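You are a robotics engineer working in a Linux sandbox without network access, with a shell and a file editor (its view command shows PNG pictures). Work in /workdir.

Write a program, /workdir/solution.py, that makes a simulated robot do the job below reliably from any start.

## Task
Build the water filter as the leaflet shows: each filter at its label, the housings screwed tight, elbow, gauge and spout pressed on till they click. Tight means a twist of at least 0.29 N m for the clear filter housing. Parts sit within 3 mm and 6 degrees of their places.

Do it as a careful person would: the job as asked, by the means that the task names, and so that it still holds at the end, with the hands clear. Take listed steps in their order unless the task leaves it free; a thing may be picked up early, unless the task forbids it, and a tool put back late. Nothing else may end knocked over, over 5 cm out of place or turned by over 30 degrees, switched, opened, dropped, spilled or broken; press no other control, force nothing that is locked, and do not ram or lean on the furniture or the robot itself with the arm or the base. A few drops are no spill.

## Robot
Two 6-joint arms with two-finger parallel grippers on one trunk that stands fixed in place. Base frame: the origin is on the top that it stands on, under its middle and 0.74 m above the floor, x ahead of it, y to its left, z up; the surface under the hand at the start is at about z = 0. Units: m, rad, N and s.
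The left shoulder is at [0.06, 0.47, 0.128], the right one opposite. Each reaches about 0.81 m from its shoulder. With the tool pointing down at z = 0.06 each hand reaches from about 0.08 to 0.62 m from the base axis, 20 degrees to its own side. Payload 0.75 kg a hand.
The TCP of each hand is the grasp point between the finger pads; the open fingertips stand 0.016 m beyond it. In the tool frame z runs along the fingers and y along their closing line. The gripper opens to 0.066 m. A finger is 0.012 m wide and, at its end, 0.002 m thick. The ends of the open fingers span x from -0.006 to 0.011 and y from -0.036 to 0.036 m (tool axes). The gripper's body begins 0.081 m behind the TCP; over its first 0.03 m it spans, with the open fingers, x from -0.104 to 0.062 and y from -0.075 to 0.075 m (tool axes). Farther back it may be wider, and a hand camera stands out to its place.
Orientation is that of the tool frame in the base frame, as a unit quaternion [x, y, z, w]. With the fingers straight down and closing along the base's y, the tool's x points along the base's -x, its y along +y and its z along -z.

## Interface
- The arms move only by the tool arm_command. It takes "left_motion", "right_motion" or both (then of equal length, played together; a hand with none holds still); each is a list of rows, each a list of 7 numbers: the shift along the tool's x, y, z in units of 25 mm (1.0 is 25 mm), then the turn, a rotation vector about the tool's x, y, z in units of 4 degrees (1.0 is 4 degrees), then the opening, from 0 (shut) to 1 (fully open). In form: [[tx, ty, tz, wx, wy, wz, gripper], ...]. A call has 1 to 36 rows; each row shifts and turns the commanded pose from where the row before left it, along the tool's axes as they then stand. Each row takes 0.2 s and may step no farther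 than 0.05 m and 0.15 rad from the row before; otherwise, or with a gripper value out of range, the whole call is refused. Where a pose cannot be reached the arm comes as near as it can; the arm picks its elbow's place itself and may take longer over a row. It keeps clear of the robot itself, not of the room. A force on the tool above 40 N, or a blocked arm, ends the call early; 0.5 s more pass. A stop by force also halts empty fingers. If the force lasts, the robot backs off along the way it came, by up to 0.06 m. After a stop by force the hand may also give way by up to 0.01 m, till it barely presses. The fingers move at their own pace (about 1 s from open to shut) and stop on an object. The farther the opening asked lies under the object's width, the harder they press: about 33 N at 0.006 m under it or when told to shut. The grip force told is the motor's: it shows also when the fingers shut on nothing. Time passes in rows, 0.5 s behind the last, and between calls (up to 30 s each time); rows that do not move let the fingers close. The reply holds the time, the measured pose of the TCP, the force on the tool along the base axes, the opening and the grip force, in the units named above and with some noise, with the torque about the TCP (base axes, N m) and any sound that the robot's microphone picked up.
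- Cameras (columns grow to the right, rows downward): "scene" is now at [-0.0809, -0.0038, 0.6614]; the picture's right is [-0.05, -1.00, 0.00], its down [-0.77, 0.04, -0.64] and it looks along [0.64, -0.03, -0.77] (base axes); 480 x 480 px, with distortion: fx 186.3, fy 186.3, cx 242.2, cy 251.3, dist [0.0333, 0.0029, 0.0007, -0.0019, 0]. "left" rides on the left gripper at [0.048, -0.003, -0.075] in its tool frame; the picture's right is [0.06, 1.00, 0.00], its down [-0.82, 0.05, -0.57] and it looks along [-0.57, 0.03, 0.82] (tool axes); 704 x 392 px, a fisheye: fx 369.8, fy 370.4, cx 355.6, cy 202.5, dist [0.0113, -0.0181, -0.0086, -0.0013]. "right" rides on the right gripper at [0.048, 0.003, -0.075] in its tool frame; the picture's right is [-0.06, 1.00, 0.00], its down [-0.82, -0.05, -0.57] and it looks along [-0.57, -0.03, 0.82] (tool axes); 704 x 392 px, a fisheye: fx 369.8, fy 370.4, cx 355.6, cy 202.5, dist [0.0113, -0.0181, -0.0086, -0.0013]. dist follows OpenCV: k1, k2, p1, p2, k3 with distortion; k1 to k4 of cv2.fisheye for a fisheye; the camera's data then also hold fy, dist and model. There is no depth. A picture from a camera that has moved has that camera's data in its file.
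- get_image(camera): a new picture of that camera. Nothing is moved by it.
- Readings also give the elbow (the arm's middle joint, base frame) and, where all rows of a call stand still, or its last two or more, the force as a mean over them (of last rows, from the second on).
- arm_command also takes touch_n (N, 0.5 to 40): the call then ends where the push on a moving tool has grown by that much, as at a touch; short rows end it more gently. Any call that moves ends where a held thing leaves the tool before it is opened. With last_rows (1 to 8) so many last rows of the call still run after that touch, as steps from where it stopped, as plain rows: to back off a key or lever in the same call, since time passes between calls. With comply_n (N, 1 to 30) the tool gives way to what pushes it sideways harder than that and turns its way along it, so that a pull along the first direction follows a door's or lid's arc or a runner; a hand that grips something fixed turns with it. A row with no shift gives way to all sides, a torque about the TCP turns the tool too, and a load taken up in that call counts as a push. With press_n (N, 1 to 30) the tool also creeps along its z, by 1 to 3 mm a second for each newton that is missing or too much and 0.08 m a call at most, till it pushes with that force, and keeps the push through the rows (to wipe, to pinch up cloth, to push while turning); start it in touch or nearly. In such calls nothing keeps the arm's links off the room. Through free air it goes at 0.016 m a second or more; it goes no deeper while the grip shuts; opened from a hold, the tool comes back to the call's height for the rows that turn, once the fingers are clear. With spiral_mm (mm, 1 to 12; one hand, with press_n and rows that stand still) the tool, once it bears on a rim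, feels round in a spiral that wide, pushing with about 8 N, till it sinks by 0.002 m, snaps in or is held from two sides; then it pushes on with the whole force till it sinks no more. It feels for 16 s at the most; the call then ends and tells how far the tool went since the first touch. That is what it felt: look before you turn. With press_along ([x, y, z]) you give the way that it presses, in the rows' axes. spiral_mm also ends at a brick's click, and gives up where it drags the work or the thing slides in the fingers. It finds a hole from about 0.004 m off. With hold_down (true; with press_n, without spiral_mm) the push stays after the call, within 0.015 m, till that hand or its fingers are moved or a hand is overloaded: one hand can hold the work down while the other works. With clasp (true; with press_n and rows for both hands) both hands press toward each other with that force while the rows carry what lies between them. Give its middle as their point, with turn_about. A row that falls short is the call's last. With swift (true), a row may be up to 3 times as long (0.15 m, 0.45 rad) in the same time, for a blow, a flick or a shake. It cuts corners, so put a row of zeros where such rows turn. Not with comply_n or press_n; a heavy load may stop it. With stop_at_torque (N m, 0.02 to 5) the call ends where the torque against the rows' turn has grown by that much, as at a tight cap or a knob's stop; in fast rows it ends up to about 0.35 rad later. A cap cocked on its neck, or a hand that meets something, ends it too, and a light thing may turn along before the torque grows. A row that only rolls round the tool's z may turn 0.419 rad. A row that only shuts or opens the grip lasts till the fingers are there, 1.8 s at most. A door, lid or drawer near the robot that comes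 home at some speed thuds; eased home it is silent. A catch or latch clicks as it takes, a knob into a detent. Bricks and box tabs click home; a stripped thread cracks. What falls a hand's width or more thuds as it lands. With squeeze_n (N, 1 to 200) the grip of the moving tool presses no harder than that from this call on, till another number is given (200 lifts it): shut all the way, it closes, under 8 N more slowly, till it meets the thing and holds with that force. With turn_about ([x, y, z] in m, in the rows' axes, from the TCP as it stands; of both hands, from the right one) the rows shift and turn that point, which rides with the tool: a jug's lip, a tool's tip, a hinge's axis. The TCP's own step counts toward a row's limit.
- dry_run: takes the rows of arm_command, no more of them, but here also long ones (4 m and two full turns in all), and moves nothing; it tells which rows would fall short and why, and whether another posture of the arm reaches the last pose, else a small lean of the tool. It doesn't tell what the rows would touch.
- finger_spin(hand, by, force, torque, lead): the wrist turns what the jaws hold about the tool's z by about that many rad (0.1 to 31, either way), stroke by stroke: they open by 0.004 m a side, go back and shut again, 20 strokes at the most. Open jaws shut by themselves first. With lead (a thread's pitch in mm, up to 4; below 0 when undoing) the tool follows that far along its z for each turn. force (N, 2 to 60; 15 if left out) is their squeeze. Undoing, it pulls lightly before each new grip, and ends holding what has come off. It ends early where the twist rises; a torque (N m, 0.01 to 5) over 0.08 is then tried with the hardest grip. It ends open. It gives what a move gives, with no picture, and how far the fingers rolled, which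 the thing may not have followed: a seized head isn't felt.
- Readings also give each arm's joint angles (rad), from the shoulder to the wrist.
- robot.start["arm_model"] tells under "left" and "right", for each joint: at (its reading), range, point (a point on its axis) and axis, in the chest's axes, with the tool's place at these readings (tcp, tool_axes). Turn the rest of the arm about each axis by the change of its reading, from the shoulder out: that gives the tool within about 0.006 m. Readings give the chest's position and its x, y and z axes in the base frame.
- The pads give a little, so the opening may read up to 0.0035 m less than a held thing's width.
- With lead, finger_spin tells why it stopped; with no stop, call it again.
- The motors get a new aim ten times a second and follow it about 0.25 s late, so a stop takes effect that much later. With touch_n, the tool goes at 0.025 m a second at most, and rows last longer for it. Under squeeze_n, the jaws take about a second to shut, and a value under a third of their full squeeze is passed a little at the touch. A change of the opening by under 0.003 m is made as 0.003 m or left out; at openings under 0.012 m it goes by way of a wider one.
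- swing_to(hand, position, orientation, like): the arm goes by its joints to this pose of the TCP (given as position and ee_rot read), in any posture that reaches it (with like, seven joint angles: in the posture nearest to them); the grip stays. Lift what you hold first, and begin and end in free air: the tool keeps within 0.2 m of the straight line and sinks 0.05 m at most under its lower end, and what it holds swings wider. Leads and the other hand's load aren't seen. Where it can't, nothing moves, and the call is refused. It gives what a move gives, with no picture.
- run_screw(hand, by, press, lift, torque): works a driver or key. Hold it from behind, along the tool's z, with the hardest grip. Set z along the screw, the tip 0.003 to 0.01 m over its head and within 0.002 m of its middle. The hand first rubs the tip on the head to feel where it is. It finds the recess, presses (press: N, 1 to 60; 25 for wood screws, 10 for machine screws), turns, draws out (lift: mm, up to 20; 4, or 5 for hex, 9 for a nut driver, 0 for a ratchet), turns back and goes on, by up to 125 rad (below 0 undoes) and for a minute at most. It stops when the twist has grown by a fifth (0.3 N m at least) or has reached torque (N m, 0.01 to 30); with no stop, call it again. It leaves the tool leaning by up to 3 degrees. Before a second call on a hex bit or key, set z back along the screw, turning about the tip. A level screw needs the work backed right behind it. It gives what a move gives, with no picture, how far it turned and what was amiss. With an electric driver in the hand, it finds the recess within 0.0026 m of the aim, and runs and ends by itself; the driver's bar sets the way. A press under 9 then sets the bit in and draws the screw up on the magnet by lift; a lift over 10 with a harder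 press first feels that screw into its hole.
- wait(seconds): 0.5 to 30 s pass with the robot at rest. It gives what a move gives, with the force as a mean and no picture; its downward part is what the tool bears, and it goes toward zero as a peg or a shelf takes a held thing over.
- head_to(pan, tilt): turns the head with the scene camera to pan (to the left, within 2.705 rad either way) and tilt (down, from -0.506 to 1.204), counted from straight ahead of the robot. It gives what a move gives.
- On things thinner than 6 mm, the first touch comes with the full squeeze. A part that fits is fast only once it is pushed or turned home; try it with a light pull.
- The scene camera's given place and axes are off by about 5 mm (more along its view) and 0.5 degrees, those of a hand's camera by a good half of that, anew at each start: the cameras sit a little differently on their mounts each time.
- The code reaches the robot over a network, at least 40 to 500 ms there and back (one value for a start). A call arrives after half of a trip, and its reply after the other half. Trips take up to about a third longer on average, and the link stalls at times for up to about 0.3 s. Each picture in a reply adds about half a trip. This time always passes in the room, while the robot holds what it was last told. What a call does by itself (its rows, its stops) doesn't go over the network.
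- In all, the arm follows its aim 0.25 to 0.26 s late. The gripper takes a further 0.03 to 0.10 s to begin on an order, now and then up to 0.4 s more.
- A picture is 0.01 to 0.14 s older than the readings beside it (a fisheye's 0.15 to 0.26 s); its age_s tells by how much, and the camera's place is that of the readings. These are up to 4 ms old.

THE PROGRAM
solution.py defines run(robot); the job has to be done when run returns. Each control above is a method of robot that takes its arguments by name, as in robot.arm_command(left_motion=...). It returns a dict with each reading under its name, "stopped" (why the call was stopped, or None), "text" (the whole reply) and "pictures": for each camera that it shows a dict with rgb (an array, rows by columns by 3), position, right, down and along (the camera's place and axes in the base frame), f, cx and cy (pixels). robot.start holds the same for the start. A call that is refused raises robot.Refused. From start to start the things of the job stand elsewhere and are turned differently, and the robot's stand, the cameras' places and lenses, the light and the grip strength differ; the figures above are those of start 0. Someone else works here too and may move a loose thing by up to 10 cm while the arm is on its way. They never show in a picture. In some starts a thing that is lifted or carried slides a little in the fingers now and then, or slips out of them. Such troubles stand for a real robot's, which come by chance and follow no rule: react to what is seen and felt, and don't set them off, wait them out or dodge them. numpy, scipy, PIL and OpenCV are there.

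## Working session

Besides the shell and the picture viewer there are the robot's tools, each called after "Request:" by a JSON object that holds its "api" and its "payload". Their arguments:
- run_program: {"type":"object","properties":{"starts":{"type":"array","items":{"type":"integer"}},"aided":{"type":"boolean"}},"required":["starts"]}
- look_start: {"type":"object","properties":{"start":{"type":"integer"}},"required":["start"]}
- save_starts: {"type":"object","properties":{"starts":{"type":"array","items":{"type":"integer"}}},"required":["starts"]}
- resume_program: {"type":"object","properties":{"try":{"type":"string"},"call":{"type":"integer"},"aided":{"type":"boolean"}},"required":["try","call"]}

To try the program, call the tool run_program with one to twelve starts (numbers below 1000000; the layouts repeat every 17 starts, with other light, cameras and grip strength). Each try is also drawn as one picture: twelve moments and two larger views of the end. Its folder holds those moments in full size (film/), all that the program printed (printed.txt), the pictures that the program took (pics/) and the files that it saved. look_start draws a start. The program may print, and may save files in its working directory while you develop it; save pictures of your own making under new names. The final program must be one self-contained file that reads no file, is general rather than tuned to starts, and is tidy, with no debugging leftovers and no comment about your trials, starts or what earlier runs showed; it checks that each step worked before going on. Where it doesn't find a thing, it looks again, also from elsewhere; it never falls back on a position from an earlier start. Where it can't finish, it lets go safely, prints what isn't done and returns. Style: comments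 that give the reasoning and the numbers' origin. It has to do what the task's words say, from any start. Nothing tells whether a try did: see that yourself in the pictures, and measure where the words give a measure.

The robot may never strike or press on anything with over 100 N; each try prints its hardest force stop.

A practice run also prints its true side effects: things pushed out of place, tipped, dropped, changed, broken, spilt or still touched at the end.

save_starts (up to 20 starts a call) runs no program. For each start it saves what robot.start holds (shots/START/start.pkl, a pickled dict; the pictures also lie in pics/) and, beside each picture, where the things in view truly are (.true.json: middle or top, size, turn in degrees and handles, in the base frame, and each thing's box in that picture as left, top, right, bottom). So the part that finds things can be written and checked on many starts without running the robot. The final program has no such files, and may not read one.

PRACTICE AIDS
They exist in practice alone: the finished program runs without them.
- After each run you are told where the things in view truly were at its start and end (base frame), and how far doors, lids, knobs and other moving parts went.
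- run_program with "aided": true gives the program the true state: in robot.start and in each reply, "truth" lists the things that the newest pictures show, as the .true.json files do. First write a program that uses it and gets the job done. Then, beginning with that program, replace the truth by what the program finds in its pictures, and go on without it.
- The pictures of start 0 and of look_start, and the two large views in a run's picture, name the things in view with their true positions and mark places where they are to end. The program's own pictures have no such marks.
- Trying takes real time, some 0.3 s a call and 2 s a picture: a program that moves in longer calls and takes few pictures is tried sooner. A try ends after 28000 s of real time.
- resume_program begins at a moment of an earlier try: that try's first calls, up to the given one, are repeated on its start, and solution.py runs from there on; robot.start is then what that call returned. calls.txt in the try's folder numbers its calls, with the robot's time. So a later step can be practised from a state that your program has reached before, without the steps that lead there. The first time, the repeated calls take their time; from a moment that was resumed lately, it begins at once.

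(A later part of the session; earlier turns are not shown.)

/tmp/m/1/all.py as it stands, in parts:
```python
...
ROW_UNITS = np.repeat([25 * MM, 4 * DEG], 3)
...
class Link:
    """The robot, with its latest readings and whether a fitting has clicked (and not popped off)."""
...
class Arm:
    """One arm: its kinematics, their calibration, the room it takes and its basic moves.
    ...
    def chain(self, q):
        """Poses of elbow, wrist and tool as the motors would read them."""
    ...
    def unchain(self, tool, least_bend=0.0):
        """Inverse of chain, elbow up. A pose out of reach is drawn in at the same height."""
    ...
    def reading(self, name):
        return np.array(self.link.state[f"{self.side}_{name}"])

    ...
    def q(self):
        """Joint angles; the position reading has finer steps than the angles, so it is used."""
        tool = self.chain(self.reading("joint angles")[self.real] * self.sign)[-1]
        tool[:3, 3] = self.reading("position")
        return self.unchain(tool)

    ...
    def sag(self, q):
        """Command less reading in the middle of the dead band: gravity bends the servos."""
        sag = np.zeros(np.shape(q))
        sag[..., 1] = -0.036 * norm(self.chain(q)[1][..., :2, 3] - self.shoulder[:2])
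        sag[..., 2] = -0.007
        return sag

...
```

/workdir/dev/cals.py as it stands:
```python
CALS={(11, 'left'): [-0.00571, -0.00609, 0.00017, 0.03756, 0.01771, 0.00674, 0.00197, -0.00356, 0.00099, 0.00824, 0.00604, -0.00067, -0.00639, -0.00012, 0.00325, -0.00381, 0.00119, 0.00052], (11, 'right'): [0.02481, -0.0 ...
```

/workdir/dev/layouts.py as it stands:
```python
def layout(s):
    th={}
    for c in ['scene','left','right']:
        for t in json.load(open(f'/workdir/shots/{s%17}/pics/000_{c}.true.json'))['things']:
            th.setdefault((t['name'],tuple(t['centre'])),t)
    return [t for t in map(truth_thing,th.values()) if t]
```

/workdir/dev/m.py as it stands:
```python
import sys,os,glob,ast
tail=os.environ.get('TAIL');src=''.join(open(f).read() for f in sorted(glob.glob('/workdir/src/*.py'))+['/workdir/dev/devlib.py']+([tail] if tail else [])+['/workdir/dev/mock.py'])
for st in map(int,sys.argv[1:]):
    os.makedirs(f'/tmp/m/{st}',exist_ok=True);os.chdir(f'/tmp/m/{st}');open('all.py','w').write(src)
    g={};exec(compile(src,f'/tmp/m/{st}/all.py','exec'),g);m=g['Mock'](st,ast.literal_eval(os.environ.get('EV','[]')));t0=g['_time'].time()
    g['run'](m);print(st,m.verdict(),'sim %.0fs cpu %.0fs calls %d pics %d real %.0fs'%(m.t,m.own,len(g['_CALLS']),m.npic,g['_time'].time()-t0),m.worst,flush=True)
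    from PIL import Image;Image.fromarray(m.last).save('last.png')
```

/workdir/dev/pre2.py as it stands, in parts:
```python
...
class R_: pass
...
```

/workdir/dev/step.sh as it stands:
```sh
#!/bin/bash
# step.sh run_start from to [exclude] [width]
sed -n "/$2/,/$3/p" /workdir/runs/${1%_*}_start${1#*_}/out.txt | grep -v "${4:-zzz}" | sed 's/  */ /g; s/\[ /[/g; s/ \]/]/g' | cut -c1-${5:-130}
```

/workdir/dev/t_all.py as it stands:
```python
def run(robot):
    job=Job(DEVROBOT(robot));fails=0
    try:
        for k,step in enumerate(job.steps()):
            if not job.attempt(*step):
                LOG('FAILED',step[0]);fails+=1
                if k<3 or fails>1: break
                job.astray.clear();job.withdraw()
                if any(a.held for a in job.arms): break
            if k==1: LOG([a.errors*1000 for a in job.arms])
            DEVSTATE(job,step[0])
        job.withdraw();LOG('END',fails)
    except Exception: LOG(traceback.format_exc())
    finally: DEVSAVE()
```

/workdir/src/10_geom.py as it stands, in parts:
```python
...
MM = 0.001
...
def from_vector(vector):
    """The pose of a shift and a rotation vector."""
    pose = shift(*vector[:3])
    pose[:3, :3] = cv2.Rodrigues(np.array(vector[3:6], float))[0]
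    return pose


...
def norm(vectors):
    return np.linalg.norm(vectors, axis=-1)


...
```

Request:
{"api": "run_program", "payload": {"starts": [52,53,54,56,57,58], "aided": true}}

```text
start 52: the program ran to its end; ended at 1195 s after 760 calls; force stops 0; side effects: none; picture: runs/025_start52/film.png
truly, at the start (base frame, m): filter base middle [0.343, 0.017, 0.034], turned -69.0 degrees; sealing ring middle [0.288, 0.307, 0.014], turned -90.0 degrees; white sediment filter middle [0.387, -0.282, 0.054], turned -90.0 degrees; sealing ring middle [0.378, 0.307, 0.014], turned -90.0 degrees; black carbon filter middle [0.477, -0.282, 0.054], turned -90.0 degrees; sealing ring middle [0.468, 0.307, 0.014], turned -90.0 degrees; orange resin filter middle [0.326, -0.251, 0.054], turned 155.0 degrees; clear filter housing middle [0.288, 0.403, 0.065], turned -90.0 degrees; clear filter housing middle [0.378, 0.403, 0.065], turned -90.0 degrees; clear filter housing middle [0.468, 0.403, 0.065], turned -90.0 degrees; inlet elbow middle [0.291, -0.373, 0.022], turned -90.0 degrees; pressure gauge middle [0.356, -0.375, 0.022], turned -90.0 degrees; swan neck spout middle [0.483, -0.38, 0.098], turned 90.0 degrees; water filter leaflet middle [0.591, 0.009, 0.133], turned -90.0 degrees; grey tray middle [0.386, -0.33, 0.01], turned -90.0 degrees; grey tray middle [0.378, 0.355, 0.007], turned -90.0 degrees
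truly, at the end (base frame, m): filter base middle [0.343, 0.017, 0.034], turned -69.0 degrees; sealing ring middle [0.353, 0.022, 0.036], turned -142.0 degrees; white sediment filter middle [0.322, 0.106, 0.102], turned -115.0 degrees; sealing ring middle [0.322, 0.106, 0.036], turned -119.0 degrees; black carbon filter middle [0.354, 0.021, 0.102], turned -85.0 degrees; sealing ring middle [0.386, -0.063, 0.036], turned 158.0 degrees; orange resin filter middle [0.386, -0.062, 0.102], turned 175.0 degrees; clear filter housing middle [0.354, 0.022, 0.099], turned -135.0 degrees; clear filter housing middle [0.322, 0.106, 0.099], turned -135.0 degrees; clear filter housing middle [0.386, -0.063, 0.099], turned -135.0 degrees; inlet elbow middle [0.308, 0.194, 0.052], turned -69.0 degrees; pressure gauge middle [0.264, 0.169, 0.052], turned -70.0 degrees; swan neck spout middle [0.383, -0.148, 0.129], turned -71.0 degrees; grey tray middle [0.379, 0.355, 0.007], turned -90.0 degrees; grey tray middle [0.385, -0.33, 0.01], turned -91.0 degrees; folded teal t-shirt middle [0.183, 0.771, 0.03], turned -89.0 degrees

start 53: the program ran to its end; ended at 1010 s after 748 calls; force stops 0; side effects: none; picture: runs/025_start53/film.png
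truly, at the start (base frame, m): filter base middle [0.295, -0.054, 0.034], turned -13.0 degrees; sealing ring middle [0.254, 0.307, 0.014], turned -94.0 degrees; white sediment filter middle [0.363, -0.263, 0.054], turned 51.0 degrees; sealing ring middle [0.344, 0.3, 0.014], turned -94.0 degrees; black carbon filter middle [0.475, -0.281, 0.054], turned -89.0 degrees; sealing ring middle [0.434, 0.293, 0.014], turned -94.0 degrees; orange resin filter middle [0.283, -0.266, 0.054], turned 48.0 degrees; clear filter housing middle [0.262, 0.402, 0.065], turned -94.0 degrees; clear filter housing middle [0.351, 0.395, 0.065], turned -94.0 degrees; clear filter housing middle [0.441, 0.388, 0.065], turned -94.0 degrees; inlet elbow middle [0.291, -0.376, 0.022], turned -89.0 degrees; pressure gauge middle [0.356, -0.376, 0.022], turned -89.0 degrees; swan neck spout middle [0.483, -0.379, 0.098], turned 91.0 degrees; grey tray middle [0.348, 0.348, 0.007], turned -94.0 degrees; grey tray middle [0.385, -0.33, 0.01], turned -89.0 degrees; water filter leaflet middle [0.624, 0.016, 0.133], turned -90.0 degrees
truly, at the end (base frame, m): filter base middle [0.295, -0.054, 0.034], turned -13.0 degrees; sealing ring middle [0.298, -0.043, 0.036], turned -180.0 degrees; white sediment filter middle [0.21, -0.022, 0.102], turned 73.0 degrees; sealing ring middle [0.21, -0.023, 0.036], turned -79.0 degrees; black carbon filter middle [0.298, -0.042, 0.102], turned -57.0 degrees; sealing ring middle [0.385, -0.061, 0.036], turned 162.0 degrees; orange resin filter middle [0.386, -0.062, 0.102], turned 126.0 degrees; clear filter housing middle [0.21, -0.022, 0.099], turned -67.0 degrees; clear filter housing middle [0.298, -0.042, 0.099], turned 172.0 degrees; clear filter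 housing middle [0.385, -0.062, 0.099], turned 55.0 degrees; inlet elbow middle [0.128, 0.015, 0.052], turned -11.0 degrees; pressure gauge middle [0.125, -0.036, 0.052], turned -13.0 degrees; swan neck spout middle [0.456, -0.111, 0.129], turned -13.0 degrees; grey tray middle [0.35, 0.342, 0.007], turned -93.0 degrees; grey tray middle [0.383, -0.331, 0.01], turned -90.0 degrees; folded teal t-shirt middle [0.184, 0.771, 0.03], turned -89.0 degrees

start 54: the program ran to its end; ended at 1104 s after 795 calls; force stops 0; side effects: none; picture: runs/025_start54/film.png
truly, at the start (base frame, m): filter base middle [0.307, -0.036, 0.034], turned -91.0 degrees; sealing ring middle [0.215, 0.251, 0.014], turned -91.0 degrees; white sediment filter middle [0.358, -0.384, 0.054], turned 99.0 degrees; sealing ring middle [0.305, 0.25, 0.014], turned -91.0 degrees; black carbon filter middle [0.417, -0.328, 0.054], turned -87.0 degrees; sealing ring middle [0.395, 0.249, 0.014], turned -91.0 degrees; orange resin filter middle [0.27, -0.324, 0.054], turned -73.0 degrees; clear filter housing middle [0.217, 0.347, 0.065], turned -91.0 degrees; clear filter housing middle [0.307, 0.346, 0.065], turned -91.0 degrees; clear filter housing middle [0.397, 0.345, 0.065], turned -91.0 degrees; inlet elbow middle [0.237, -0.431, 0.022], turned -87.0 degrees; pressure gauge middle [0.302, -0.428, 0.022], turned -87.0 degrees; swan neck spout middle [0.43, -0.426, 0.098], turned 93.0 degrees; water filter leaflet middle [0.567, 0.005, 0.133], turned -91.0 degrees; grey tray middle [0.33, -0.381, 0.01], turned -87.0 degrees; grey tray middle [0.306, 0.298, 0.007], turned -91.0 degrees
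truly, at the end (base frame, m): filter base middle [0.308, -0.036, 0.034], turned -91.0 degrees; sealing ring middle [0.32, -0.037, 0.036], turned 179.0 degrees; white sediment filter middle [0.321, 0.054, 0.102], turned 142.0 degrees; sealing ring middle [0.321, 0.053, 0.036], turned 162.0 degrees; black carbon filter middle [0.319, -0.037, 0.102], turned -74.0 degrees; sealing ring middle [0.319, -0.125, 0.036], turned 11.0 degrees; orange resin filter middle [0.318, -0.127, 0.102], turned -60.0 degrees; clear filter housing middle [0.318, -0.126, 0.099], turned -145.0 degrees; clear filter housing middle [0.321, 0.054, 0.099], turned -128.0 degrees; clear filter housing middle [0.32, -0.036, 0.099], turned 171.0 degrees; inlet elbow middle [0.341, 0.141, 0.052], turned -91.0 degrees; pressure gauge middle [0.291, 0.134, 0.052], turned -92.0 degrees; swan neck spout middle [0.285, -0.205, 0.129], turned -92.0 degrees; grey tray middle [0.329, -0.382, 0.01], turned -87.0 degrees; grey tray middle [0.304, 0.3, 0.007], turned -91.0 degrees; folded teal t-shirt middle [0.134, 0.721, 0.03], turned -89.0 degrees
elbow: the right arm fell short
elbow: the right arm fell short

start 56: the program ran to its end; ended at 1092 s after 747 calls; force stops 0; side effects: none; picture: runs/025_start56/film.png
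truly, at the start (base frame, m): filter base middle [0.272, 0.011, 0.034], turned -44.0 degrees; sealing ring middle [0.235, 0.31, 0.014], turned -90.0 degrees; white sediment filter middle [0.313, -0.246, 0.054], turned -73.0 degrees; sealing ring middle [0.325, 0.309, 0.014], turned -90.0 degrees; black carbon filter middle [0.418, -0.267, 0.054], turned -90.0 degrees; sealing ring middle [0.415, 0.309, 0.014], turned -90.0 degrees; orange resin filter middle [0.265, -0.302, 0.054], turned 178.0 degrees; clear filter housing middle [0.235, 0.406, 0.065], turned -90.0 degrees; clear filter housing middle [0.325, 0.405, 0.065], turned -90.0 degrees; clear filter housing middle [0.415, 0.405, 0.065], turned -90.0 degrees; inlet elbow middle [0.233, -0.359, 0.022], turned -90.0 degrees; pressure gauge middle [0.298, -0.36, 0.022], turned -90.0 degrees; swan neck spout middle [0.425, -0.365, 0.098], turned 90.0 degrees; grey tray middle [0.328, -0.315, 0.01], turned -90.0 degrees; grey tray middle [0.325, 0.357, 0.007], turned -90.0 degrees; water filter leaflet middle [0.58, 0.023, 0.133], turned -90.0 degrees
truly, at the end (base frame, m): filter base middle [0.272, 0.01, 0.034], turned -44.0 degrees; sealing ring middle [0.28, 0.019, 0.036], turned -135.0 degrees; white sediment filter middle [0.216, 0.082, 0.102], turned -43.0 degrees; sealing ring middle [0.217, 0.082, 0.036], turned -108.0 degrees; black carbon filter middle [0.281, 0.02, 0.102], turned -164.0 degrees; sealing ring middle [0.345, -0.044, 0.036], turned -149.0 degrees; orange resin filter middle [0.344, -0.045, 0.102], turned 133.0 degrees; clear filter housing middle [0.28, 0.019, 0.099], turned 155.0 degrees; clear filter housing middle [0.216, 0.082, 0.099], turned -142.0 degrees; clear filter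 housing middle [0.345, -0.044, 0.099], turned 132.0 degrees; inlet elbow middle [0.166, 0.157, 0.052], turned -45.0 degrees; pressure gauge middle [0.137, 0.115, 0.052], turned -44.0 degrees; swan neck spout middle [0.379, -0.123, 0.129], turned -45.0 degrees; grey tray middle [0.322, 0.355, 0.007], turned -90.0 degrees; grey tray middle [0.327, -0.315, 0.01], turned -90.0 degrees; folded teal t-shirt middle [0.134, 0.771, 0.03], turned -89.0 degrees

start 57: the program ran to its end; ended at 864 s after 548 calls; force stops 0; side effects: filter jar2 is still touched; picture: runs/025_start57/film.png
truly, at the start (base frame, m): filter base middle [0.311, 0.011, 0.034], turned -134.0 degrees; sealing ring middle [0.275, 0.295, 0.014], turned -90.0 degrees; white sediment filter middle [0.367, -0.247, 0.054], turned 152.0 degrees; sealing ring middle [0.365, 0.296, 0.014], turned -90.0 degrees; black carbon filter middle [0.472, -0.267, 0.054], turned -88.0 degrees; sealing ring middle [0.455, 0.297, 0.014], turned -90.0 degrees; orange resin filter middle [0.288, -0.244, 0.054], turned 43.0 degrees; clear filter housing middle [0.275, 0.391, 0.065], turned -90.0 degrees; clear filter housing middle [0.365, 0.392, 0.065], turned -90.0 degrees; clear filter housing middle [0.455, 0.393, 0.065], turned -90.0 degrees; inlet elbow middle [0.29, -0.365, 0.022], turned -88.0 degrees; pressure gauge middle [0.355, -0.364, 0.022], turned -88.0 degrees; swan neck spout middle [0.483, -0.364, 0.098], turned 92.0 degrees; grey tray middle [0.384, -0.318, 0.01], turned -88.0 degrees; grey tray middle [0.365, 0.344, 0.007], turned -90.0 degrees; water filter leaflet middle [0.623, 0.015, 0.133], turned -90.0 degrees
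truly, at the end (base frame, m): filter base middle [0.311, 0.011, 0.034], turned -134.0 degrees; sealing ring middle [0.257, -0.061, 0.036], turned 167.0 degrees; white sediment filter middle [0.382, 0.067, 0.102], turned 33.0 degrees; sealing ring middle [0.383, 0.067, 0.036], turned 169.0 degrees; black carbon filter middle [0.319, 0.003, 0.102], turned -72.0 degrees; sealing ring middle [0.32, 0.003, 0.036], turned -177.0 degrees; orange resin filter middle [0.258, -0.062, 0.102], turned 74.0 degrees; clear filter housing middle [0.32, 0.003, 0.099], turned -109.0 degrees; clear filter housing middle [0.382, 0.067, 0.099], turned -138.0 degrees; clear filter housing middle [0.109, -0.051, 0.075], turned -145.0 degrees; inlet elbow middle [0.29, -0.365, 0.022], turned -88.0 degrees; pressure gauge middle [0.355, -0.364, 0.022], turned -88.0 degrees; swan neck spout middle [0.483, -0.364, 0.098], turned 92.0 degrees; grey tray middle [0.384, -0.318, 0.01], turned -88.0 degrees
housing 3: the housing caught on an edge
housing 3: the left arm fell short
housing 3: the left arm fell short
housing 3: the left arm fell short
housing 3: the left arm fell short
housing 3: the left arm fell short
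housing 3: the left arm fell short
housing 3: the left arm fell short
housing 3: the left arm fell short
housing 3: the left arm stopped in row 4 (left hand): the arm was blocked; the commanded pose is now the measured one
withdrawing: the left arm fell short
withdrawing: the left arm fell short

start 58: the program ran to its end; ended at 1561 s after 857 calls; force stops 0; side effects: none; picture: runs/025_start58/film.png
truly, at the start (base frame, m): filter base middle [0.295, -0.066, 0.034], turned 11.0 degrees; sealing ring middle [0.269, 0.302, 0.014], turned -91.0 degrees; white sediment filter middle [0.369, -0.291, 0.054], turned -87.0 degrees; sealing ring middle [0.359, 0.3, 0.014], turned -91.0 degrees; black carbon filter middle [0.459, -0.286, 0.054], turned -87.0 degrees; sealing ring middle [0.449, 0.299, 0.014], turned -91.0 degrees; orange resin filter middle [0.303, -0.306, 0.054], turned -16.0 degrees; clear filter housing middle [0.27, 0.398, 0.065], turned -91.0 degrees; clear filter housing middle [0.36, 0.396, 0.065], turned -91.0 degrees; clear filter housing middle [0.45, 0.395, 0.065], turned -91.0 degrees; inlet elbow middle [0.279, -0.388, 0.022], turned -87.0 degrees; pressure gauge middle [0.344, -0.386, 0.022], turned -87.0 degrees; swan neck spout middle [0.472, -0.383, 0.098], turned 93.0 degrees; grey tray middle [0.372, -0.339, 0.01], turned -87.0 degrees; water filter leaflet middle [0.63, 0.01, 0.133], turned -90.0 degrees; grey tray middle [0.36, 0.348, 0.007], turned -91.0 degrees
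truly, at the end (base frame, m): filter base middle [0.295, -0.066, 0.034], turned 11.0 degrees; sealing ring middle [0.381, -0.037, 0.036], turned 26.0 degrees; white sediment filter middle [0.205, -0.072, 0.102], turned -59.0 degrees; sealing ring middle [0.204, -0.071, 0.036], turned 110.0 degrees; black carbon filter middle [0.293, -0.054, 0.102], turned -90.0 degrees; sealing ring middle [0.293, -0.054, 0.036], turned 162.0 degrees; orange resin filter middle [0.381, -0.038, 0.102], turned -20.0 degrees; clear filter housing middle [0.293, -0.054, 0.099], turned 155.0 degrees; clear filter housing middle [0.204, -0.071, 0.099], turned -101.0 degrees; clear filter housing middle [0.381, -0.037, 0.099], turned 45.0 degrees; inlet elbow middle [0.115, -0.071, 0.052], turned 11.0 degrees; pressure gauge middle [0.132, -0.118, 0.052], turned 11.0 degrees; swan neck spout middle [0.466, -0.053, 0.129], turned 12.0 degrees; grey tray middle [0.359, 0.347, 0.007], turned -91.0 degrees; grey tray middle [0.371, -0.34, 0.01], turned -87.0 degrees; folded teal t-shirt middle [0.183, 0.771, 0.03], turned -89.0 degrees
elbow: the fingers didn't close on the elbow
elbow: the elbow isn't where it should be
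```

```bash
cd /workdir; dev/step.sh 025_57 "STEP housing 3 0" "END" "register" 330
```

```text
[473 722s] STEP housing 3 0
[473 722s] plan housing left grip 2 14 turn 16 [2.4 inf]
[475 728s] inspect 1 housing 0.76 at [461.3 391.9 3.7] lean 0.3 ERR [-0.8 0.5 -0.3]
[475 728s] creep [-0.5 1.8 0.2] sup 1.9 bend 0.90 [14.1 5.]
[477 731s] creep [0.1 0.2 0.7] sup -1.0 bend 1.14 [-12.9 5.]
[478 733s] gripped gap 53.9 32.5 [3.8 0.6 0.]
[479 734s] face right [140. 32. 1.] cost 1.6
[483 744s] inspect 2 onbase housing 0.65 at [91. 1. 187.7] lean 3.2 ERR [-2.7 -3.8 -0.3] tilt 5
[483 744s] creep [0.1 -1.3 30.7] sup 8.8 bend 0.13 [-12.6 5.]
[484 746s] ease [262.5 -68.5 283.] sup 6.6
[485 746s] ease [263.2 -68. 283.2] sup 4.4
[486 748s] ease [263.3 -68. 283.4] sup 4.3
[487 748s] ease [263.5 -67.7 286.2] sup 1.6
[489 748s] inspect 2 onbase housing 0.72 at [89.3 1.9 190.9] lean 2.9 ERR [-2.9 -4.3 -0.1] tilt 5
[489 748s] station 157 miss [2. -0.8 33.9]
[489 748s] creep [2. -0.8 33.9] sup 1.6 bend 0.13 [-45.7 -8.]
[490 752s] creep [2. -1. 34.2] sup 7.1 bend 0.13 [-13.1 5.]
[491 753s] ease [263.7 -67.7 286.5] sup 7.5
[492 754s] ease [263.7 -67.7 286.4] sup 8.4
[493 755s] ease [263.7 -67.7 286.4] sup 7.2
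[494 756s] ease [263.8 -67.7 286.3] sup 6.2
[496 756s] inspect 2 onbase housing 0.68 at [89.1 2.2 191.4] lean 2.8 ERR [-2.4 -3.3 0.4] tilt 5
[496 756s] station 157 miss [2.3 -0.9 34.3]
[496 756s] creep [2.3 -0.9 34.3] sup 6.2 bend 0.12 [-64.4 -4.1]
[497 760s] creep [2.4 -0.8 34.1] sup 7.3 bend 0.13 [-13.1 5.]
[498 761s] ease [263.8 -67.6 286.1] sup 7.3
[499 762s] ease [264. -67.6 286.] sup 6.9
[500 763s] ease [264. -67.6 286.] sup 7.4
[501 764s] ease [263.8 -67.5 286.1] sup 6.5
[503 764s] inspect 2 onbase housing 0.70 at [89.2 2.4 190.9] lean 2.8 ERR [-2.3 -3.1 -0.1] tilt 5
[503 764s] station 157 miss [2.3 -1.1 33.9]
[503 764s] creep [2.4 -1.1 42.9] sup 6.5 bend 0.12 [-66.3 5.3]
[504 766s] creep [2.5 -1.1 42.9] sup 6.7 bend 0.12 [-13.1 5.]
[505 767s] creep [2.3 -1.1 42.8] sup 6.4 bend 0.12 [-13.1 5.]
[506 768s] creep [2.3 -1. 42.8] sup 5.6 bend 0.12 [-13.1 5.]
[507 770s] creep [2.3 -1. 42.7] sup 7.3 bend 0.13 [-13.1 5.]
[508 771s] ease [264. -67.4 285.9] sup 7.3
[509 772s] ease [264. -67.4 285.9] sup 5.6
[510 773s] ease [263.9 -67.4 285.8] sup 7.1
[511 774s] ease [263.9 -67.4 285.8] sup 7.8
[512 786s] spiral [12.6 6.4 -5.3] [6.5 -19.7 13.2] sup 8.0
[513 787s] ease [288. -53.1 277.6] sup 5.3
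[514 788s] ease [286.9 -53.7 277.7] sup 5.6
[515 789s] ease [292.5 -44.5 287.] sup 3.4
[515 789s] creep [13.4 19.8 44.8] sup 3.4 bend 0.12 [3.4 10.8]
[516 792s] creep [-1.9 16.9 53.9] sup 4.0 bend 0.14 [-12.9 5.]
[517 794s] creep [-8.7 -2.1 65.] sup 5.2 bend 0.14 [-12.7 5.]
[518 795s] creep [14.7 2.1 63.4] sup 7.0 bend 0.11 [-12.7 5.]
[519 797s] creep [12.7 1.3 63.1] sup 7.0 bend 0.13 [-12.7 5.]
[520 798s] ease [274.7 -60.4 306.3] sup 7.1
[521 799s] ease [274.7 -60.5 306.3] sup 7.1
[522 800s] ease [257.6 -62.6 306.5] sup 2.0
[522 800s] TROUBLE the housing caught on an edge
[522 800s] STEP housing 3 1
[523 801s] plan housing left grip 2 14 turn 16 [3.7 inf]
[523 801s] face right [120. 32. 1.] cost 1.6
[525 805s] TROUBLE the left arm fell short
[525 805s] STEP housing 3 2
[526 807s] plan housing left grip 2 14 turn 12 [3.9 inf]
[526 807s] face right [60. 32. 1.] cost 1.6
[528 814s] TROUBLE the left arm fell short
[528 814s] STEP housing 3 3
[529 816s] plan housing left grip 2 14 turn 12 [5.8 inf]
[529 816s] face right [40. 32. 1.] cost 1.6
[531 820s] TROUBLE the left arm fell short
[531 820s] STEP housing 3 4
[532 822s] plan housing left grip 2 14 turn 16 [5.9 inf]
[532 822s] face right [80. 32. 1.] cost 3.0
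[534 830s] TROUBLE the left arm fell short
[534 830s] STEP housing 3 5
[535 831s] plan housing left grip 2 14 turn 16 [7.7 inf 11.5 8.3 inf inf 11.6 9.1 inf inf 11.7 8.5 inf inf]
[535 831s] face right [60. 44. 1.2] cost 3.5
[537 836s] TROUBLE the left arm fell short
[537 836s] STEP housing 3 6
[538 838s] plan housing left grip 2 14 turn 12 [7.9 inf 11.4 8.2 inf inf 11.5 9.1 inf inf 11.5 8.3 inf inf]
[538 838s] face right [40. 20. 1.] cost 2.7
[540 844s] TROUBLE the left arm fell short
[540 844s] STEP housing 3 7
[541 846s] plan housing left grip 2 14 turn 23 RELAY [100. -60. 0.] [9.8 inf 11.4 8.4 inf inf 11.3 9.2 inf inf 11.3 8.3 inf inf]
[543 854s] TROUBLE the left arm fell short
[543 854s] STEP housing 3 8
[544 855s] plan housing left grip 2 14 turn 20 RELAY [140. 0. 0.] [9.9 inf 11.4 8.3 inf inf 11.2 9.1 inf inf 11.6 8.4 inf inf]
[545 859s] TROUBLE the left arm fell short
[545 859s] STEP housing 3 9
[546 861s] >> arm_command {} ['stopped in row 4 (left hand): the arm was blocked; the commanded pose is now the measured one'] 
[546 861s] TROUBLE the left arm stopped in row 4 (left hand): the arm was blocked; the commanded pose is now the measured one
[546 861s] FAILED housing 3
[547 862s] >> arm_command {} ['left hand out of reach, approached as far as the arm can: row 1 (row 1: joint 3, 5 at its end (1 is at the shoulder); short by 0.01 m and 0.0 rad)'] 
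[548 864s] >> arm_command {} ['left hand out of reach, approached as far as the arm can: row 1 (row 1: joint 3, 5 at its end (1 is at the shoulder); short by 0.041 m and 0.017 rad)'] 
[548 864s] END 1
```

View /workdir/runs/025_start57/film.png

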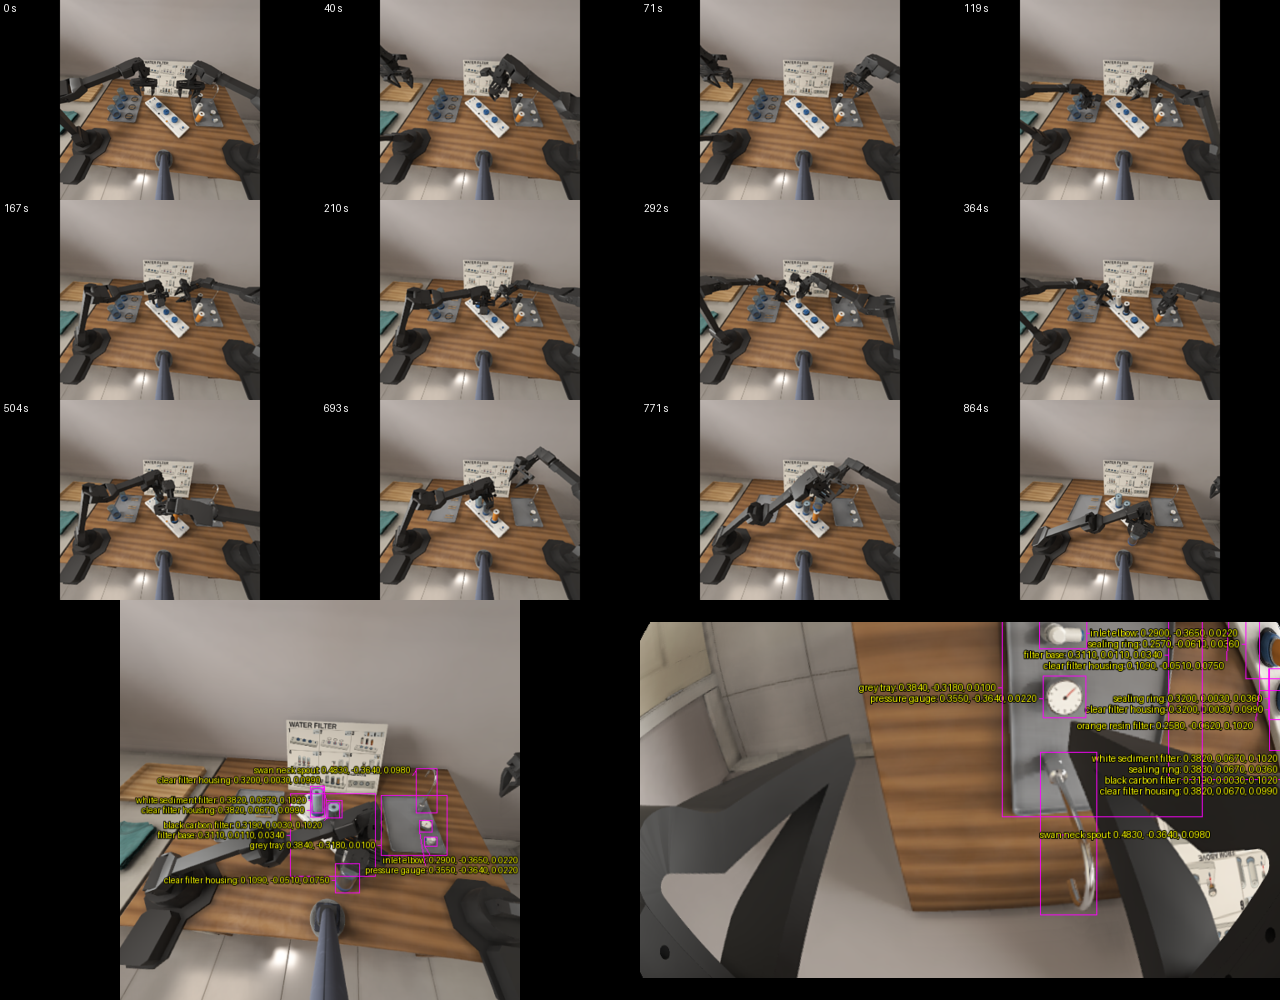

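```bash
cd /workdir && cat dev/pre2.py | head -40; python3 - <<'E'
import pickle,numpy as np
np.set_printoptions(precision=3,suppress=True,linewidth=200)
C=pickle.load(open('runs/025_start57/calls.pkl','rb'))
for i in list(range(478,486))+[512,516,517,523,525,528,543,545,546,547,548]:
    n,a,r,_=C[i]
    if 'left_position' in r: print(i,n,[ (k,len(v)) for k,v in a.items() if 'motion' in k],np.array(r['left_joint angles']),np.array(r['left_position']),r['left_wrist_force'],r['left_elbow'])
E
dev/step.sh 025_54 "STEP elbow 0" "STEP elbow 2" "register" 250
```

```text
import sys,pickle,time,json,os
for f in('10_geom','20_shapes','25_vision','30_arm','40_room','50_lookout'): exec(open(f'/workdir/src/{f}.py').read())
exec(open('/workdir/dev/cals.py').read());exec(open('/workdir/dev/devlib.py').read());exec(open('/workdir/dev/layouts.py').read());_OUT[0]=sys.stdout
from PIL import Image
np.set_printoptions(precision=2, suppress=True, linewidth=200)
class R_: pass
def arms(st):
    r=R_();r.start=pickle.load(open(f'/workdir/shots/{st}/start.pkl','rb'));A={}
    for h in('left','right'):
        A[h]=Arm(Link(r),h)
        if (st,h) in CALS: A[h].errors=np.array(CALS[st,h]);A[h].errors[8]-=0.002
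    return A
def view(A,l):
    h=l[1];p=l[2]['pictures'][h]
    if h=='scene': return View(p,camera_pose(p))
    a=A[h];q=a.unchain(camera_pose(p)@inverse(a.mount));T=a.tool_at(q);g=l[3].get(h+'_finger_gap',0.066) if len(l)>3 and isinstance(l[3],dict) else 0.066
    v=View(p,T@a.eye(),[apply(T,finger(s,g)) for s in(1,-1)]);v.tool=T;v.q=q;v.rgb=p['rgb'];return v
def draw(v,things,others=(),k=3,box=None,size=None):
    pts=[]
    for t in things:
        e=visible_edges(t,v,others)
        if len(e)==0: continue
        P,N,sc,off,ok=find_edges(e,t.pose,v,3);pts.append(np.c_[v.project(P),ok&(abs(off)<1.2)])
    pts=np.vstack(pts) if pts else np.array([[352,196,0]])
    if box is None:
        p0=pts if len(things)==1 else v.project(apply(things[0].pose,things[0].kind.edges[:,:3]))
        c=(p0[:,:2].min(0)+p0[:,:2].max(0))/2;r=max(np.ptp(p0[:,:2],axis=0).max()/2+12,30);box=(c[0]-r,c[1]-r,c[0]+r,c[1]+r);k=(size or 330)/(2*r)
    im=cv2.warpAffine(np.uint8(np.clip((v.colour-12)*(0.75+0.25*v.clear[...,None])+[0,0,30]*(1-v.clear[...,None]),0,255)),np.array([[k,0,-k*box[0]],[0,k,-k*box[1]]]),(int(round(k*(box[2]-box[0]))),int(round(k*(box[3]-box[1])))),flags=cv2.INTER_CUBIC)
    for u in pts: cv2.circle(im,(int((u[0]-box[0])*k*16),int((u[1]-box[1])*k*16)),20,(0,255,0) if u[2] else (255,0,0),-1,cv2.LINE_AA,4)
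    return np.ascontiguousarray(im[::-1,::-1] if v.fisheye else im)
def sheet(ims,cols,out='/tmp/a.png'):
    while len(ims)%cols: ims.append(ims[0]*0)
    Image.fromarray(np.vstack([np.hstack(ims[i:i+cols]) for i in range(0,len(ims),cols)])).save(out)
_L={}
def log(n):
    import glob
    if n not in _L: _L[n]=pickle.load(open(glob.glob(f'/workdir/runs/{n}*/log.pkl')[0],'rb'))
    return _L[n]
def truths(l): return [t for t in map(truth_thing,l[2]['truth']) if t]
import glob,re
478 arm_command [('left_motion', 1)] [ 0.065  0.522  0.     1.342  0.248  1.745 -2.587] [0.456 0.396 0.1  ] [3.8, 0.6, 0.0] [0.261, 0.4571, 0.3592]
479 arm_command [('left_motion', 4)] [ 0.066  0.501  0.     1.302  0.25   1.81  -2.569] [0.455 0.396 0.121] [-0.3, -0.2, -3.5] [0.256, 0.4568, 0.363]
480 arm_command [('right_motion', 5)] [ 0.066  0.499  0.     1.3    0.251  1.81  -2.569] [0.455 0.395 0.122] [0.6, 0.0, -3.6] [0.256, 0.4568, 0.363]
481 arm_command [('left_motion', 31)] [ 1.319  0.853  0.     0.077 -0.316  1.855  0.394] [ 0.259 -0.067  0.28 ] [5.4, -19.9, 14.0] [0.126, 0.2129, 0.2801]
484 arm_command [('left_motion', 1)] [ 1.319  0.853  0.     0.075 -0.316  1.857  0.394] [ 0.26  -0.067  0.28 ] [5.1, -19.5, 11.7] [0.126, 0.2129, 0.2801]
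485 arm_command [('left_motion', 1)] [ 1.319  0.855  0.     0.073 -0.319  1.857  0.394] [ 0.26  -0.066  0.281] [5.1, -16.1, 9.1] [0.126, 0.2129, 0.2801]
512 arm_command [('left_motion', 3)] [ 1.26   0.848  0.     0.079 -0.216  1.869  0.389] [ 0.274 -0.059  0.277] [6.5, -19.7, 13.2] [0.1409, 0.2179, 0.2818]
516 arm_command [('left_motion', 9)] [ 1.239  0.813  0.     0.077 -0.157  1.913  0.391] [ 0.269 -0.046  0.293] [6.6, -16.9, 9.2] [0.144, 0.2251, 0.291]
517 arm_command [('left_motion', 5)] [ 1.351  0.815  0.     0.07  -0.361  1.862  0.48 ] [ 0.248 -0.062  0.305] [2.0, -16.2, 10.4] [0.1171, 0.217, 0.2901]
523 arm_command [('left_motion', 4)] [ 1.316  0.812  0.     0.072 -0.291  1.861  0.387] [ 0.255 -0.061  0.304] [4.9, -15.9, 6.9] [0.1249, 0.2201, 0.291]
525 arm_command [('left_motion', 5)] [ 1.316  0.81   0.     0.072 -0.291  1.861  0.387] [ 0.255 -0.06   0.305] [4.3, -15.4, 8.0] [0.125, 0.22, 0.2918]
528 arm_command [('left_motion', 11)] [ 1.058  0.864  0.     0.096  0.374  1.97  -0.764] [ 0.27  -0.04   0.264] [11.9, -20.3, 17.1] [0.1912, 0.237, 0.277]
543 arm_command [('left_motion', 15)] [ 1.395  1.168  0.     0.082  0.34   1.7   -1.52 ] [ 0.103 -0.15   0.101] [5.1, -24.1, 11.6] [0.1121, 0.175, 0.1909]
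545 arm_command [('left_motion', 13)] [ 1.339  1.15   0.     0.086  0.41   2.162 -1.962] [ 0.117 -0.058  0.115] [4.6, -20.8, 2.1] [0.129, 0.18, 0.1962]
546 arm_command [('left_motion', 4)] [ 1.339  1.148  0.     0.103  0.41   2.164 -1.962] [ 0.117 -0.056  0.112] [2.2, -13.3, 3.7] [0.1289, 0.1799, 0.197]
547 arm_command [('left_motion', 36)] [ 1.339  1.154  0.     0.093  0.419  2.189 -1.944] [ 0.116 -0.052  0.113] [3.7, -16.4, 2.1] [0.129, 0.1799, 0.1948]
548 arm_command [('left_motion', 35)] [ 1.339  1.15   0.     0.099  0.417  2.185 -1.946] [ 0.116 -0.052  0.113] [2.0, -8.7, -1.2] [0.1289, 0.1799, 0.1961]
[614 828s] STEP elbow 0
[614 828s] plan elbow right grip 2 0 turn 19 RELAY [160. 0. 0.] [inf inf inf inf 9.6 inf inf inf 9.9 inf inf inf 10.2 inf]
[616 835s] inspect 1 elbow 0.74 at [235.3 -437.7 4.1] lean 0.8 yaw -87.4 ERR [-0.4 1.6 0.1] -0.2
[619 839s] creep [-1. -0.3 0.3] sup 0.6 bend 2.36 [5.7 5.]
[620 840s] creep [-0.3 -1.1 -1.3] sup -0.8 bend 2.36 [1. -5.]
[621 841s] creep [0.8 -0.4 -0.2] sup -0.9 bend 2.35 [-5.5 -1.8]
[622 842s] gripped gap 16.5 32.5 [0.1 0.2 -0.3]
[626 853s] inspect 1 elbow 0.67 at [159.6 0.4 21.] lean 1.1 yaw -75.2 ERR [-1. 1.1 -0.] -0.9 tilt 2
[626 853s] creep [-0.1 0.9 14.9] sup 0.6 bend 0.56 [5.5 5.]
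[627 854s] creep [-0.1 0.9 5.1] sup 1.0 bend 0.63 [-1.9 5.]
[628 855s] creep [-0.5 2.8 5.8] sup -1.8 bend 0.63 [14.7 -5.]
[629 856s] creep [-0.9 -0.4 -0.3] sup 2.1 bend 0.64 [14.7 -3.4]
[629 856s] creep [-0.9 -0.4 7.7] sup 2.1 bend 0.64 [14.7 -3.4]
[630 857s] creep [-0.7 -1.6 3.8] sup 1.3 bend 0.64 [11.7 5.]
[631 858s] creep [-0.3 -1.9 2.2] sup 3.4 bend 0.67 [-10. 5.]
[632 859s] creep [-0.5 -1.9 2.] sup 8.5 bend 0.67 [14.6 1.1]
[633 860s] ease [159.5 0.2 41.] sup -2.0
[636 864s] plan elbow left grip 1 0 turn 0 [1.3 inf]
[637 866s] >> arm_command {} ['right hand out of reach, approached as far as the arm can: row 2 (row 2: joint 5 at its end (1 is at the shoulder); short by 0.013 m and 0.017 rad)'] 
[637 866s] TROUBLE the right arm fell short
[637 866s] STEP elbow 1
[637 866s] plan elbow left grip 0 0 turn 0 [1.5 inf]
[638 871s] TROUBLE the right arm fell short
[638 871s] STEP elbow 2
```

```bash
cd /workdir && export OMP_NUM_THREADS=1 OPENBLAS_NUM_THREADS=1; cat > dev/c1.py <<'E'
# accumulated commands: calls whose rows come near the straight elbow or the wrist's end
exec(open('/workdir/dev/pre2.py').read());np.set_printoptions(precision=3)
for d in sorted(glob.glob(f'/workdir/runs/{sys.argv[1]}*')):
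    C=pickle.load(open(d+'/calls.pkl','rb'));r=R_();r.start=C[0][2];L=Link(r);A={h:Arm(L,h) for h in('left','right')}
    P={h:a.chain(a.q)[-1] for h,a in A.items()};out=[];M=[]
    for i,(n,a,rep,_) in enumerate(C):
        if not isinstance(rep,dict): continue
        L.state.update(rep)
        for h,arm in A.items():
            rows=a.get(h+'_motion')
            if not rows: continue
            S=[]
            for row in rows: P[h]=P[h]@from_vector(np.array(row[:6])*ROW_UNITS);S.append(P[h])
            S=np.array(S);left=(arm.upper+arm.fore-norm(S[:,:3,3]-arm.hand*S[:,:3,2]-arm.shoulder))/MM;q=arm.unchain(S)
            model=arm.chain(arm.q+arm.sag(arm.q))[-1];w=lambda T:T[:3,3]-arm.hand*T[:3,2];mis=(w(P[h])-w(model))/MM;M.append(mis)
            if left.min()<1.2 or q[:,4].max()>2.175 or 'out of reach' in rep['text']: out.append('%d %s rows %d left %.1f (end %.1f) pitch %.3f  elbow read %.2f mis %s %s'%(i,h,len(rows),left.min(),left[-1],q[:,4].max(),arm.reading('joint angles')[3]-arm.crook,mis.round(),'OUT' if 'out of reach' in rep['text'] else ''))
            if rep['stopped'] or 'press_n' in a or 'out of reach' in rep['text']: P[h]=model
    print(d,len(out),np.median(M,0).round(1));print('\n'.join(out[:int(os.environ.get('N',7))]))
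E
python3 dev/c1.py 025
```

```text
/workdir/runs/025_start52 0 [ 1.   0.4 -8.5]

/workdir/runs/025_start53 6 [ 0.9  0.5 -7.1]
461 left rows 36 left 1.8 (end 6.7) pitch 2.191  elbow read 0.32 mis [-1. -1.  2.] 
652 right rows 22 left 1.6 (end 51.6) pitch 2.187  elbow read 0.85 mis [ 2.  3. -6.] 
698 right rows 7 left 0.1 (end 0.1) pitch 1.938  elbow read 0.16 mis [ 1. -0.  4.] 
703 right rows 1 left 0.1 (end 0.1) pitch 1.938  elbow read 0.16 mis [ 1.  3. -3.] 
704 right rows 6 left -0.0 (end -0.0) pitch 2.037  elbow read 0.11 mis [-1. -2.  9.] 
705 right rows 1 left -0.0 (end -0.0) pitch 2.037  elbow read 0.10 mis [-0. -2.  8.] 
/workdir/runs/025_start54 3 [ 0.4  0.7 -8.6]
625 right rows 25 left 1.8 (end 25.5) pitch 2.190  elbow read 0.57 mis [-3. -1. -6.] 
637 right rows 21 left -0.7 (end 152.9) pitch 2.295  elbow read 0.19 mis [ 158. -575.  202.] OUT
638 right rows 20 left 2.2 (end 167.6) pitch 2.183  elbow read 1.43 mis [ -2.  -7. -23.] 
/workdir/runs/025_start56 3 [-0.  -0.1 -6.3]
188 left rows 36 left 2.0 (end 73.7) pitch 2.180  elbow read 0.97 mis [ -1.   0. -11.] 
690 right rows 36 left 1.9 (end 2.5) pitch 2.185  elbow read 0.17 mis [  7.   0. -16.] 
691 right rows 10 left 5.3 (end 92.7) pitch 2.182  elbow read 1.14 mis [  4.   3. -13.] 
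/workdir/runs/025_start57 4 [ 1.3 -0.1 -9.7]
474 left rows 17 left 4.7 (end 59.9) pitch 2.177  elbow read 0.90 mis [  6.  -1. -16.] 
481 left rows 31 left 0.1 (end 25.2) pitch 2.240  elbow read -0.12 mis [ -1.  20. -14.] 
547 left rows 36 left 2.4 (end 92.2) pitch 2.182  elbow read -0.10 mis [348. 530.  -2.] OUT
548 left rows 35 left 2.2 (end 92.6) pitch 2.185  elbow read -0.10 mis [348. 532.  -0.] OUT
/workdir/runs/025_start58 3 [ 0.9  0.7 -9. ]
555 left rows 35 left 2.6 (end 46.6) pitch 2.181  elbow read 0.78 mis [  0.  -0. -10.] 
564 left rows 36 left 2.0 (end 36.0) pitch 2.183  elbow read 0.67 mis [-0.  3. -1.] 
757 right rows 32 left 28.8 (end 67.2) pitch 2.177  elbow read 0.95 mis [  2.   1. -20.] 
```

```bash
cd /workdir && export OMP_NUM_THREADS=1 OPENBLAS_NUM_THREADS=1; sed -i 's/P={h:a.chain(a.q)\[-1\]/P={h:a.chain(a.q+a.sag(a.q))[-1]/; s/q\[:,4\].max()>2.175/q[:,4].max()>2.19/' dev/c1.py; python3 dev/c1.py 025; python3 dev/c1.py 023;  python3 - <<'E'
import pickle
C=pickle.load(open('/workdir/runs/025_start54/calls.pkl','rb'))
print('\n'.join(l for l in C[637][2]['text'].split('\n') if not l.startswith('left_')))
print(C[636][2]['right_joint angles'],C[636][2]['right_position'])
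E
```

```text
/workdir/runs/025_start52 1 [-0.4  0.7 -1.4]
660 right rows 27 left 0.6 (end 24.3) pitch 1.345  elbow read 0.60 mis [-0.  1.  7.] 
/workdir/runs/025_start53 5 [-0.4  0.3 -0.4]
461 left rows 36 left 0.8 (end 5.5) pitch 2.196  elbow read 0.32 mis [-4.  3. 12.] 
698 right rows 7 left 0.1 (end 0.1) pitch 1.938  elbow read 0.16 mis [ 1. -0.  4.] 
703 right rows 1 left 0.1 (end 0.1) pitch 1.938  elbow read 0.16 mis [ 1.  3. -3.] 
704 right rows 6 left -0.0 (end -0.0) pitch 2.037  elbow read 0.11 mis [-1. -2.  9.] 
705 right rows 1 left -0.0 (end -0.0) pitch 2.037  elbow read 0.10 mis [-0. -2.  8.] 
/workdir/runs/025_start54 5 [-1.1  0.9 -0.8]
532 right rows 16 left 0.6 (end 52.0) pitch 2.185  elbow read 0.85 mis [-5. -3.  7.] 
625 right rows 25 left 0.5 (end 24.0) pitch 2.223  elbow read 0.57 mis [-4. -1.  4.] 
635 right rows 6 left 1.2 (end 1.2) pitch 2.197  elbow read 0.19 mis [-2.  2. -3.] 
636 right rows 1 left 1.2 (end 1.2) pitch 2.197  elbow read 0.18 mis [-2.  1. -0.] 
637 right rows 21 left -2.1 (end 152.8) pitch 2.304  elbow read 0.19 mis [ 154. -579.  205.] OUT
/workdir/runs/025_start56 3 [-1.6  0.8 -0.5]
188 left rows 36 left 1.1 (end 72.2) pitch 2.187  elbow read 0.97 mis [-2.  2. -1.] 
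690 right rows 36 left 0.3 (end 0.8) pitch 2.204  elbow read 0.17 mis [ 4.  0. -7.] 
691 right rows 10 left 3.7 (end 91.1) pitch 2.194  elbow read 1.14 mis [ 4.  3. -6.] 
/workdir/runs/025_start57 3 [-0.3  0.4 -0.6]
481 left rows 31 left -0.5 (end 24.2) pitch 2.257  elbow read -0.12 mis [-4. 24. -5.] 
547 left rows 36 left 2.4 (end 92.2) pitch 2.182  elbow read -0.10 mis [348. 530.  -2.] OUT
548 left rows 35 left 2.2 (end 92.6) pitch 2.185  elbow read -0.10 mis [348. 532.  -0.] OUT
/workdir/runs/025_start58 1 [-0.4  0.4 -1.2]
608 right rows 26 left 0.6 (end 0.6) pitch 2.015  elbow read 0.06 mis [ 0.  3. -5.] 
/workdir/runs/023_start34 3 [-0.5  0.1 -0.3]
508 left rows 33 left -0.5 (end 12.6) pitch 2.262  elbow read 0.42 mis [-1.  1.  9.] 
510 left rows 5 left 12.6 (end 13.2) pitch 2.195  elbow read 0.42 mis [-1.  4.  8.] 
529 left rows 36 left 1.7 (end 29.9) pitch 2.191  elbow read 0.60 mis [-2.  8.  7.] 
/workdir/runs/023_start38 7 [-0.4  0.6  0.4]
589 left rows 36 left -0.4 (end -0.4) pitch 2.164  elbow read 0.08 mis [ 3. -0. -2.] 
590 left rows 9 left -0.8 (end 50.3) pitch 2.147  elbow read 0.82 mis [-1.  4.  5.] 
669 left rows 36 left 0.3 (end 0.3) pitch 2.232  elbow read 0.15 mis [-3.  4.  5.] 
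670 left rows 36 left -0.4 (end 103.9) pitch 2.262  elbow read 1.20 mis [ 1. -2. -6.] 
731 left rows 30 left 1.5 (end 195.8) pitch 2.191  elbow read 1.67 mis [-0. -5. -3.] 
743 left rows 29 left -0.8 (end 25.4) pitch 2.219  elbow read 0.61 mis [1. 3. 9.] 
745 left rows 31 left -0.0 (end 170.1) pitch 2.202  elbow read 1.55 mis [-2. -1.  2.] 
/workdir/runs/023_start42 1 [-0.6  0.9 -0.5]
100 right rows 23 left 0.9 (end 176.0) pitch 2.012  elbow read 1.58 mis [ 2.  1. -4.] 
/workdir/runs/023_start43 1 [-0.9  0.2 -1. ]
388 right rows 36 left 1.2 (end 1.8) pitch 2.154  elbow read 0.05 mis [-2.  1. -3.] 
/workdir/runs/023_start44 0 [-0.4 -0.5 -0.9]

/workdir/runs/023_start49 3 [ 0.  -0.1  0.3]
480 left rows 6 left 0.5 (end 0.5) pitch 1.960  elbow read 0.19 mis [ 2. -3. -2.] 
481 left rows 1 left 0.5 (end 0.5) pitch 1.960  elbow read 0.18 mis [ 2. -2. -1.] 
525 right rows 14 left 0.8 (end 0.8) pitch 1.917  elbow read 0.18 mis [ 2.  2. -3.] 
time: 865.5
right_position: [0.1514, 0.0247, 0.1126]
right_ee_rot: [0.595, 0.778, -0.146, 0.141]
right_wrist_force: [1.2, 0.7, -4.5]
right_moment: [1.67, -0.22, 0.2]
right_finger_gap: 0.0655
right_gripper_force: 0.1
right_joint angles: [1.428, 0.998, 0.0, 0.387, -0.119, 2.149, 2.69]
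right_elbow: [0.101, -0.189, 0.2412]
right hand out of reach, approached as far as the arm can: row 2 (row 2: joint 5 at its end (1 is at the shoulder); short by 0.013 m and 0.017 rad)
right joints allow a turn about the tool's z of: [0.349, -5.585]
chest position: [0.0, -0.0002, 0.1279]
chest axes: [[1.0, 0.0, 0.0], [0.0, 1.0, 0.0], [0.0, 0.0, 1.0]]
head pan, tilt: [-0.021, 0.984]
[1.429, 1.061, 0.0, 0.375, -0.11, 2.145, 2.704] [0.1494, 0.0253, 0.0826]
```

```bash
cd /workdir && ls dev; cat dev/t_res*.py dev/res*.sh 2>/dev/null; sed -n '478,484p' runs/025_start57/calls.txt | cut -c1-150; grep -n "swing_to" dev/*.py | cut -c1-200 | head; cat dev/mall.sh
```

```text
a1.py
a2.py
a3.py
a4.py
a5.py
a6.py
b1.py
b2.py
b3.py
c1.py
c2.py
c3.py
c4.py
c5.py
c6.py
c7.py
cal.pkl
cals.py
crop.py
ctx.sh
devlib.py
dims.py
e1.py
e2.py
e3.py
e4.py
e5.py
e6.py
e7.py
e8.py
e9.py
ed.py
explib.py
f1.py
fit0.py
fit1.py
g1.py
g2.py
h1.py
h2.py
i1.py
i2.py
i3.py
i4.py
i5.py
i6.py
i7.py
i8.py
i9.py
j1.py
j2.py
j3.py
k1.py
k2.py
k3.py
k4.py
kin.py
layouts.py
lib0.py
m.py
mall.sh
mkres.py
mock.py
mont.py
out.sh
p1.py
pre.py
pre2.py
pre3.py
r1.py
replay.py
res0.pkl
res1.pkl
s1.py
step.sh
t_all.py
t_fall.py
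t_part.py
t_survey.py
u1.py
u2.py
v1.py
vis0.py
478 732.9 s arm_command
479 734.5 s arm_command
480 736.3 s arm_command
481 743.5 s arm_command
482 743.8 s get_image
483 744.2 s get_image
484 745.5 s arm_command
#!/bin/bash
export OMP_NUM_THREADS=1 OPENBLAS_NUM_THREADS=1 TAIL=${TAIL:-/workdir/dev/t_all.py}
cd /workdir; printf '%s\n' "$@" | xargs -P2 -I{} sh -c 'python3 dev/m.py {} 2>&1 | uniq -c | sed "s,np.float64,," | cut -c7-140 > /tmp/m/r{}.txt'; for s in "$@"; do cat /tmp/m/r$s.txt; done
```

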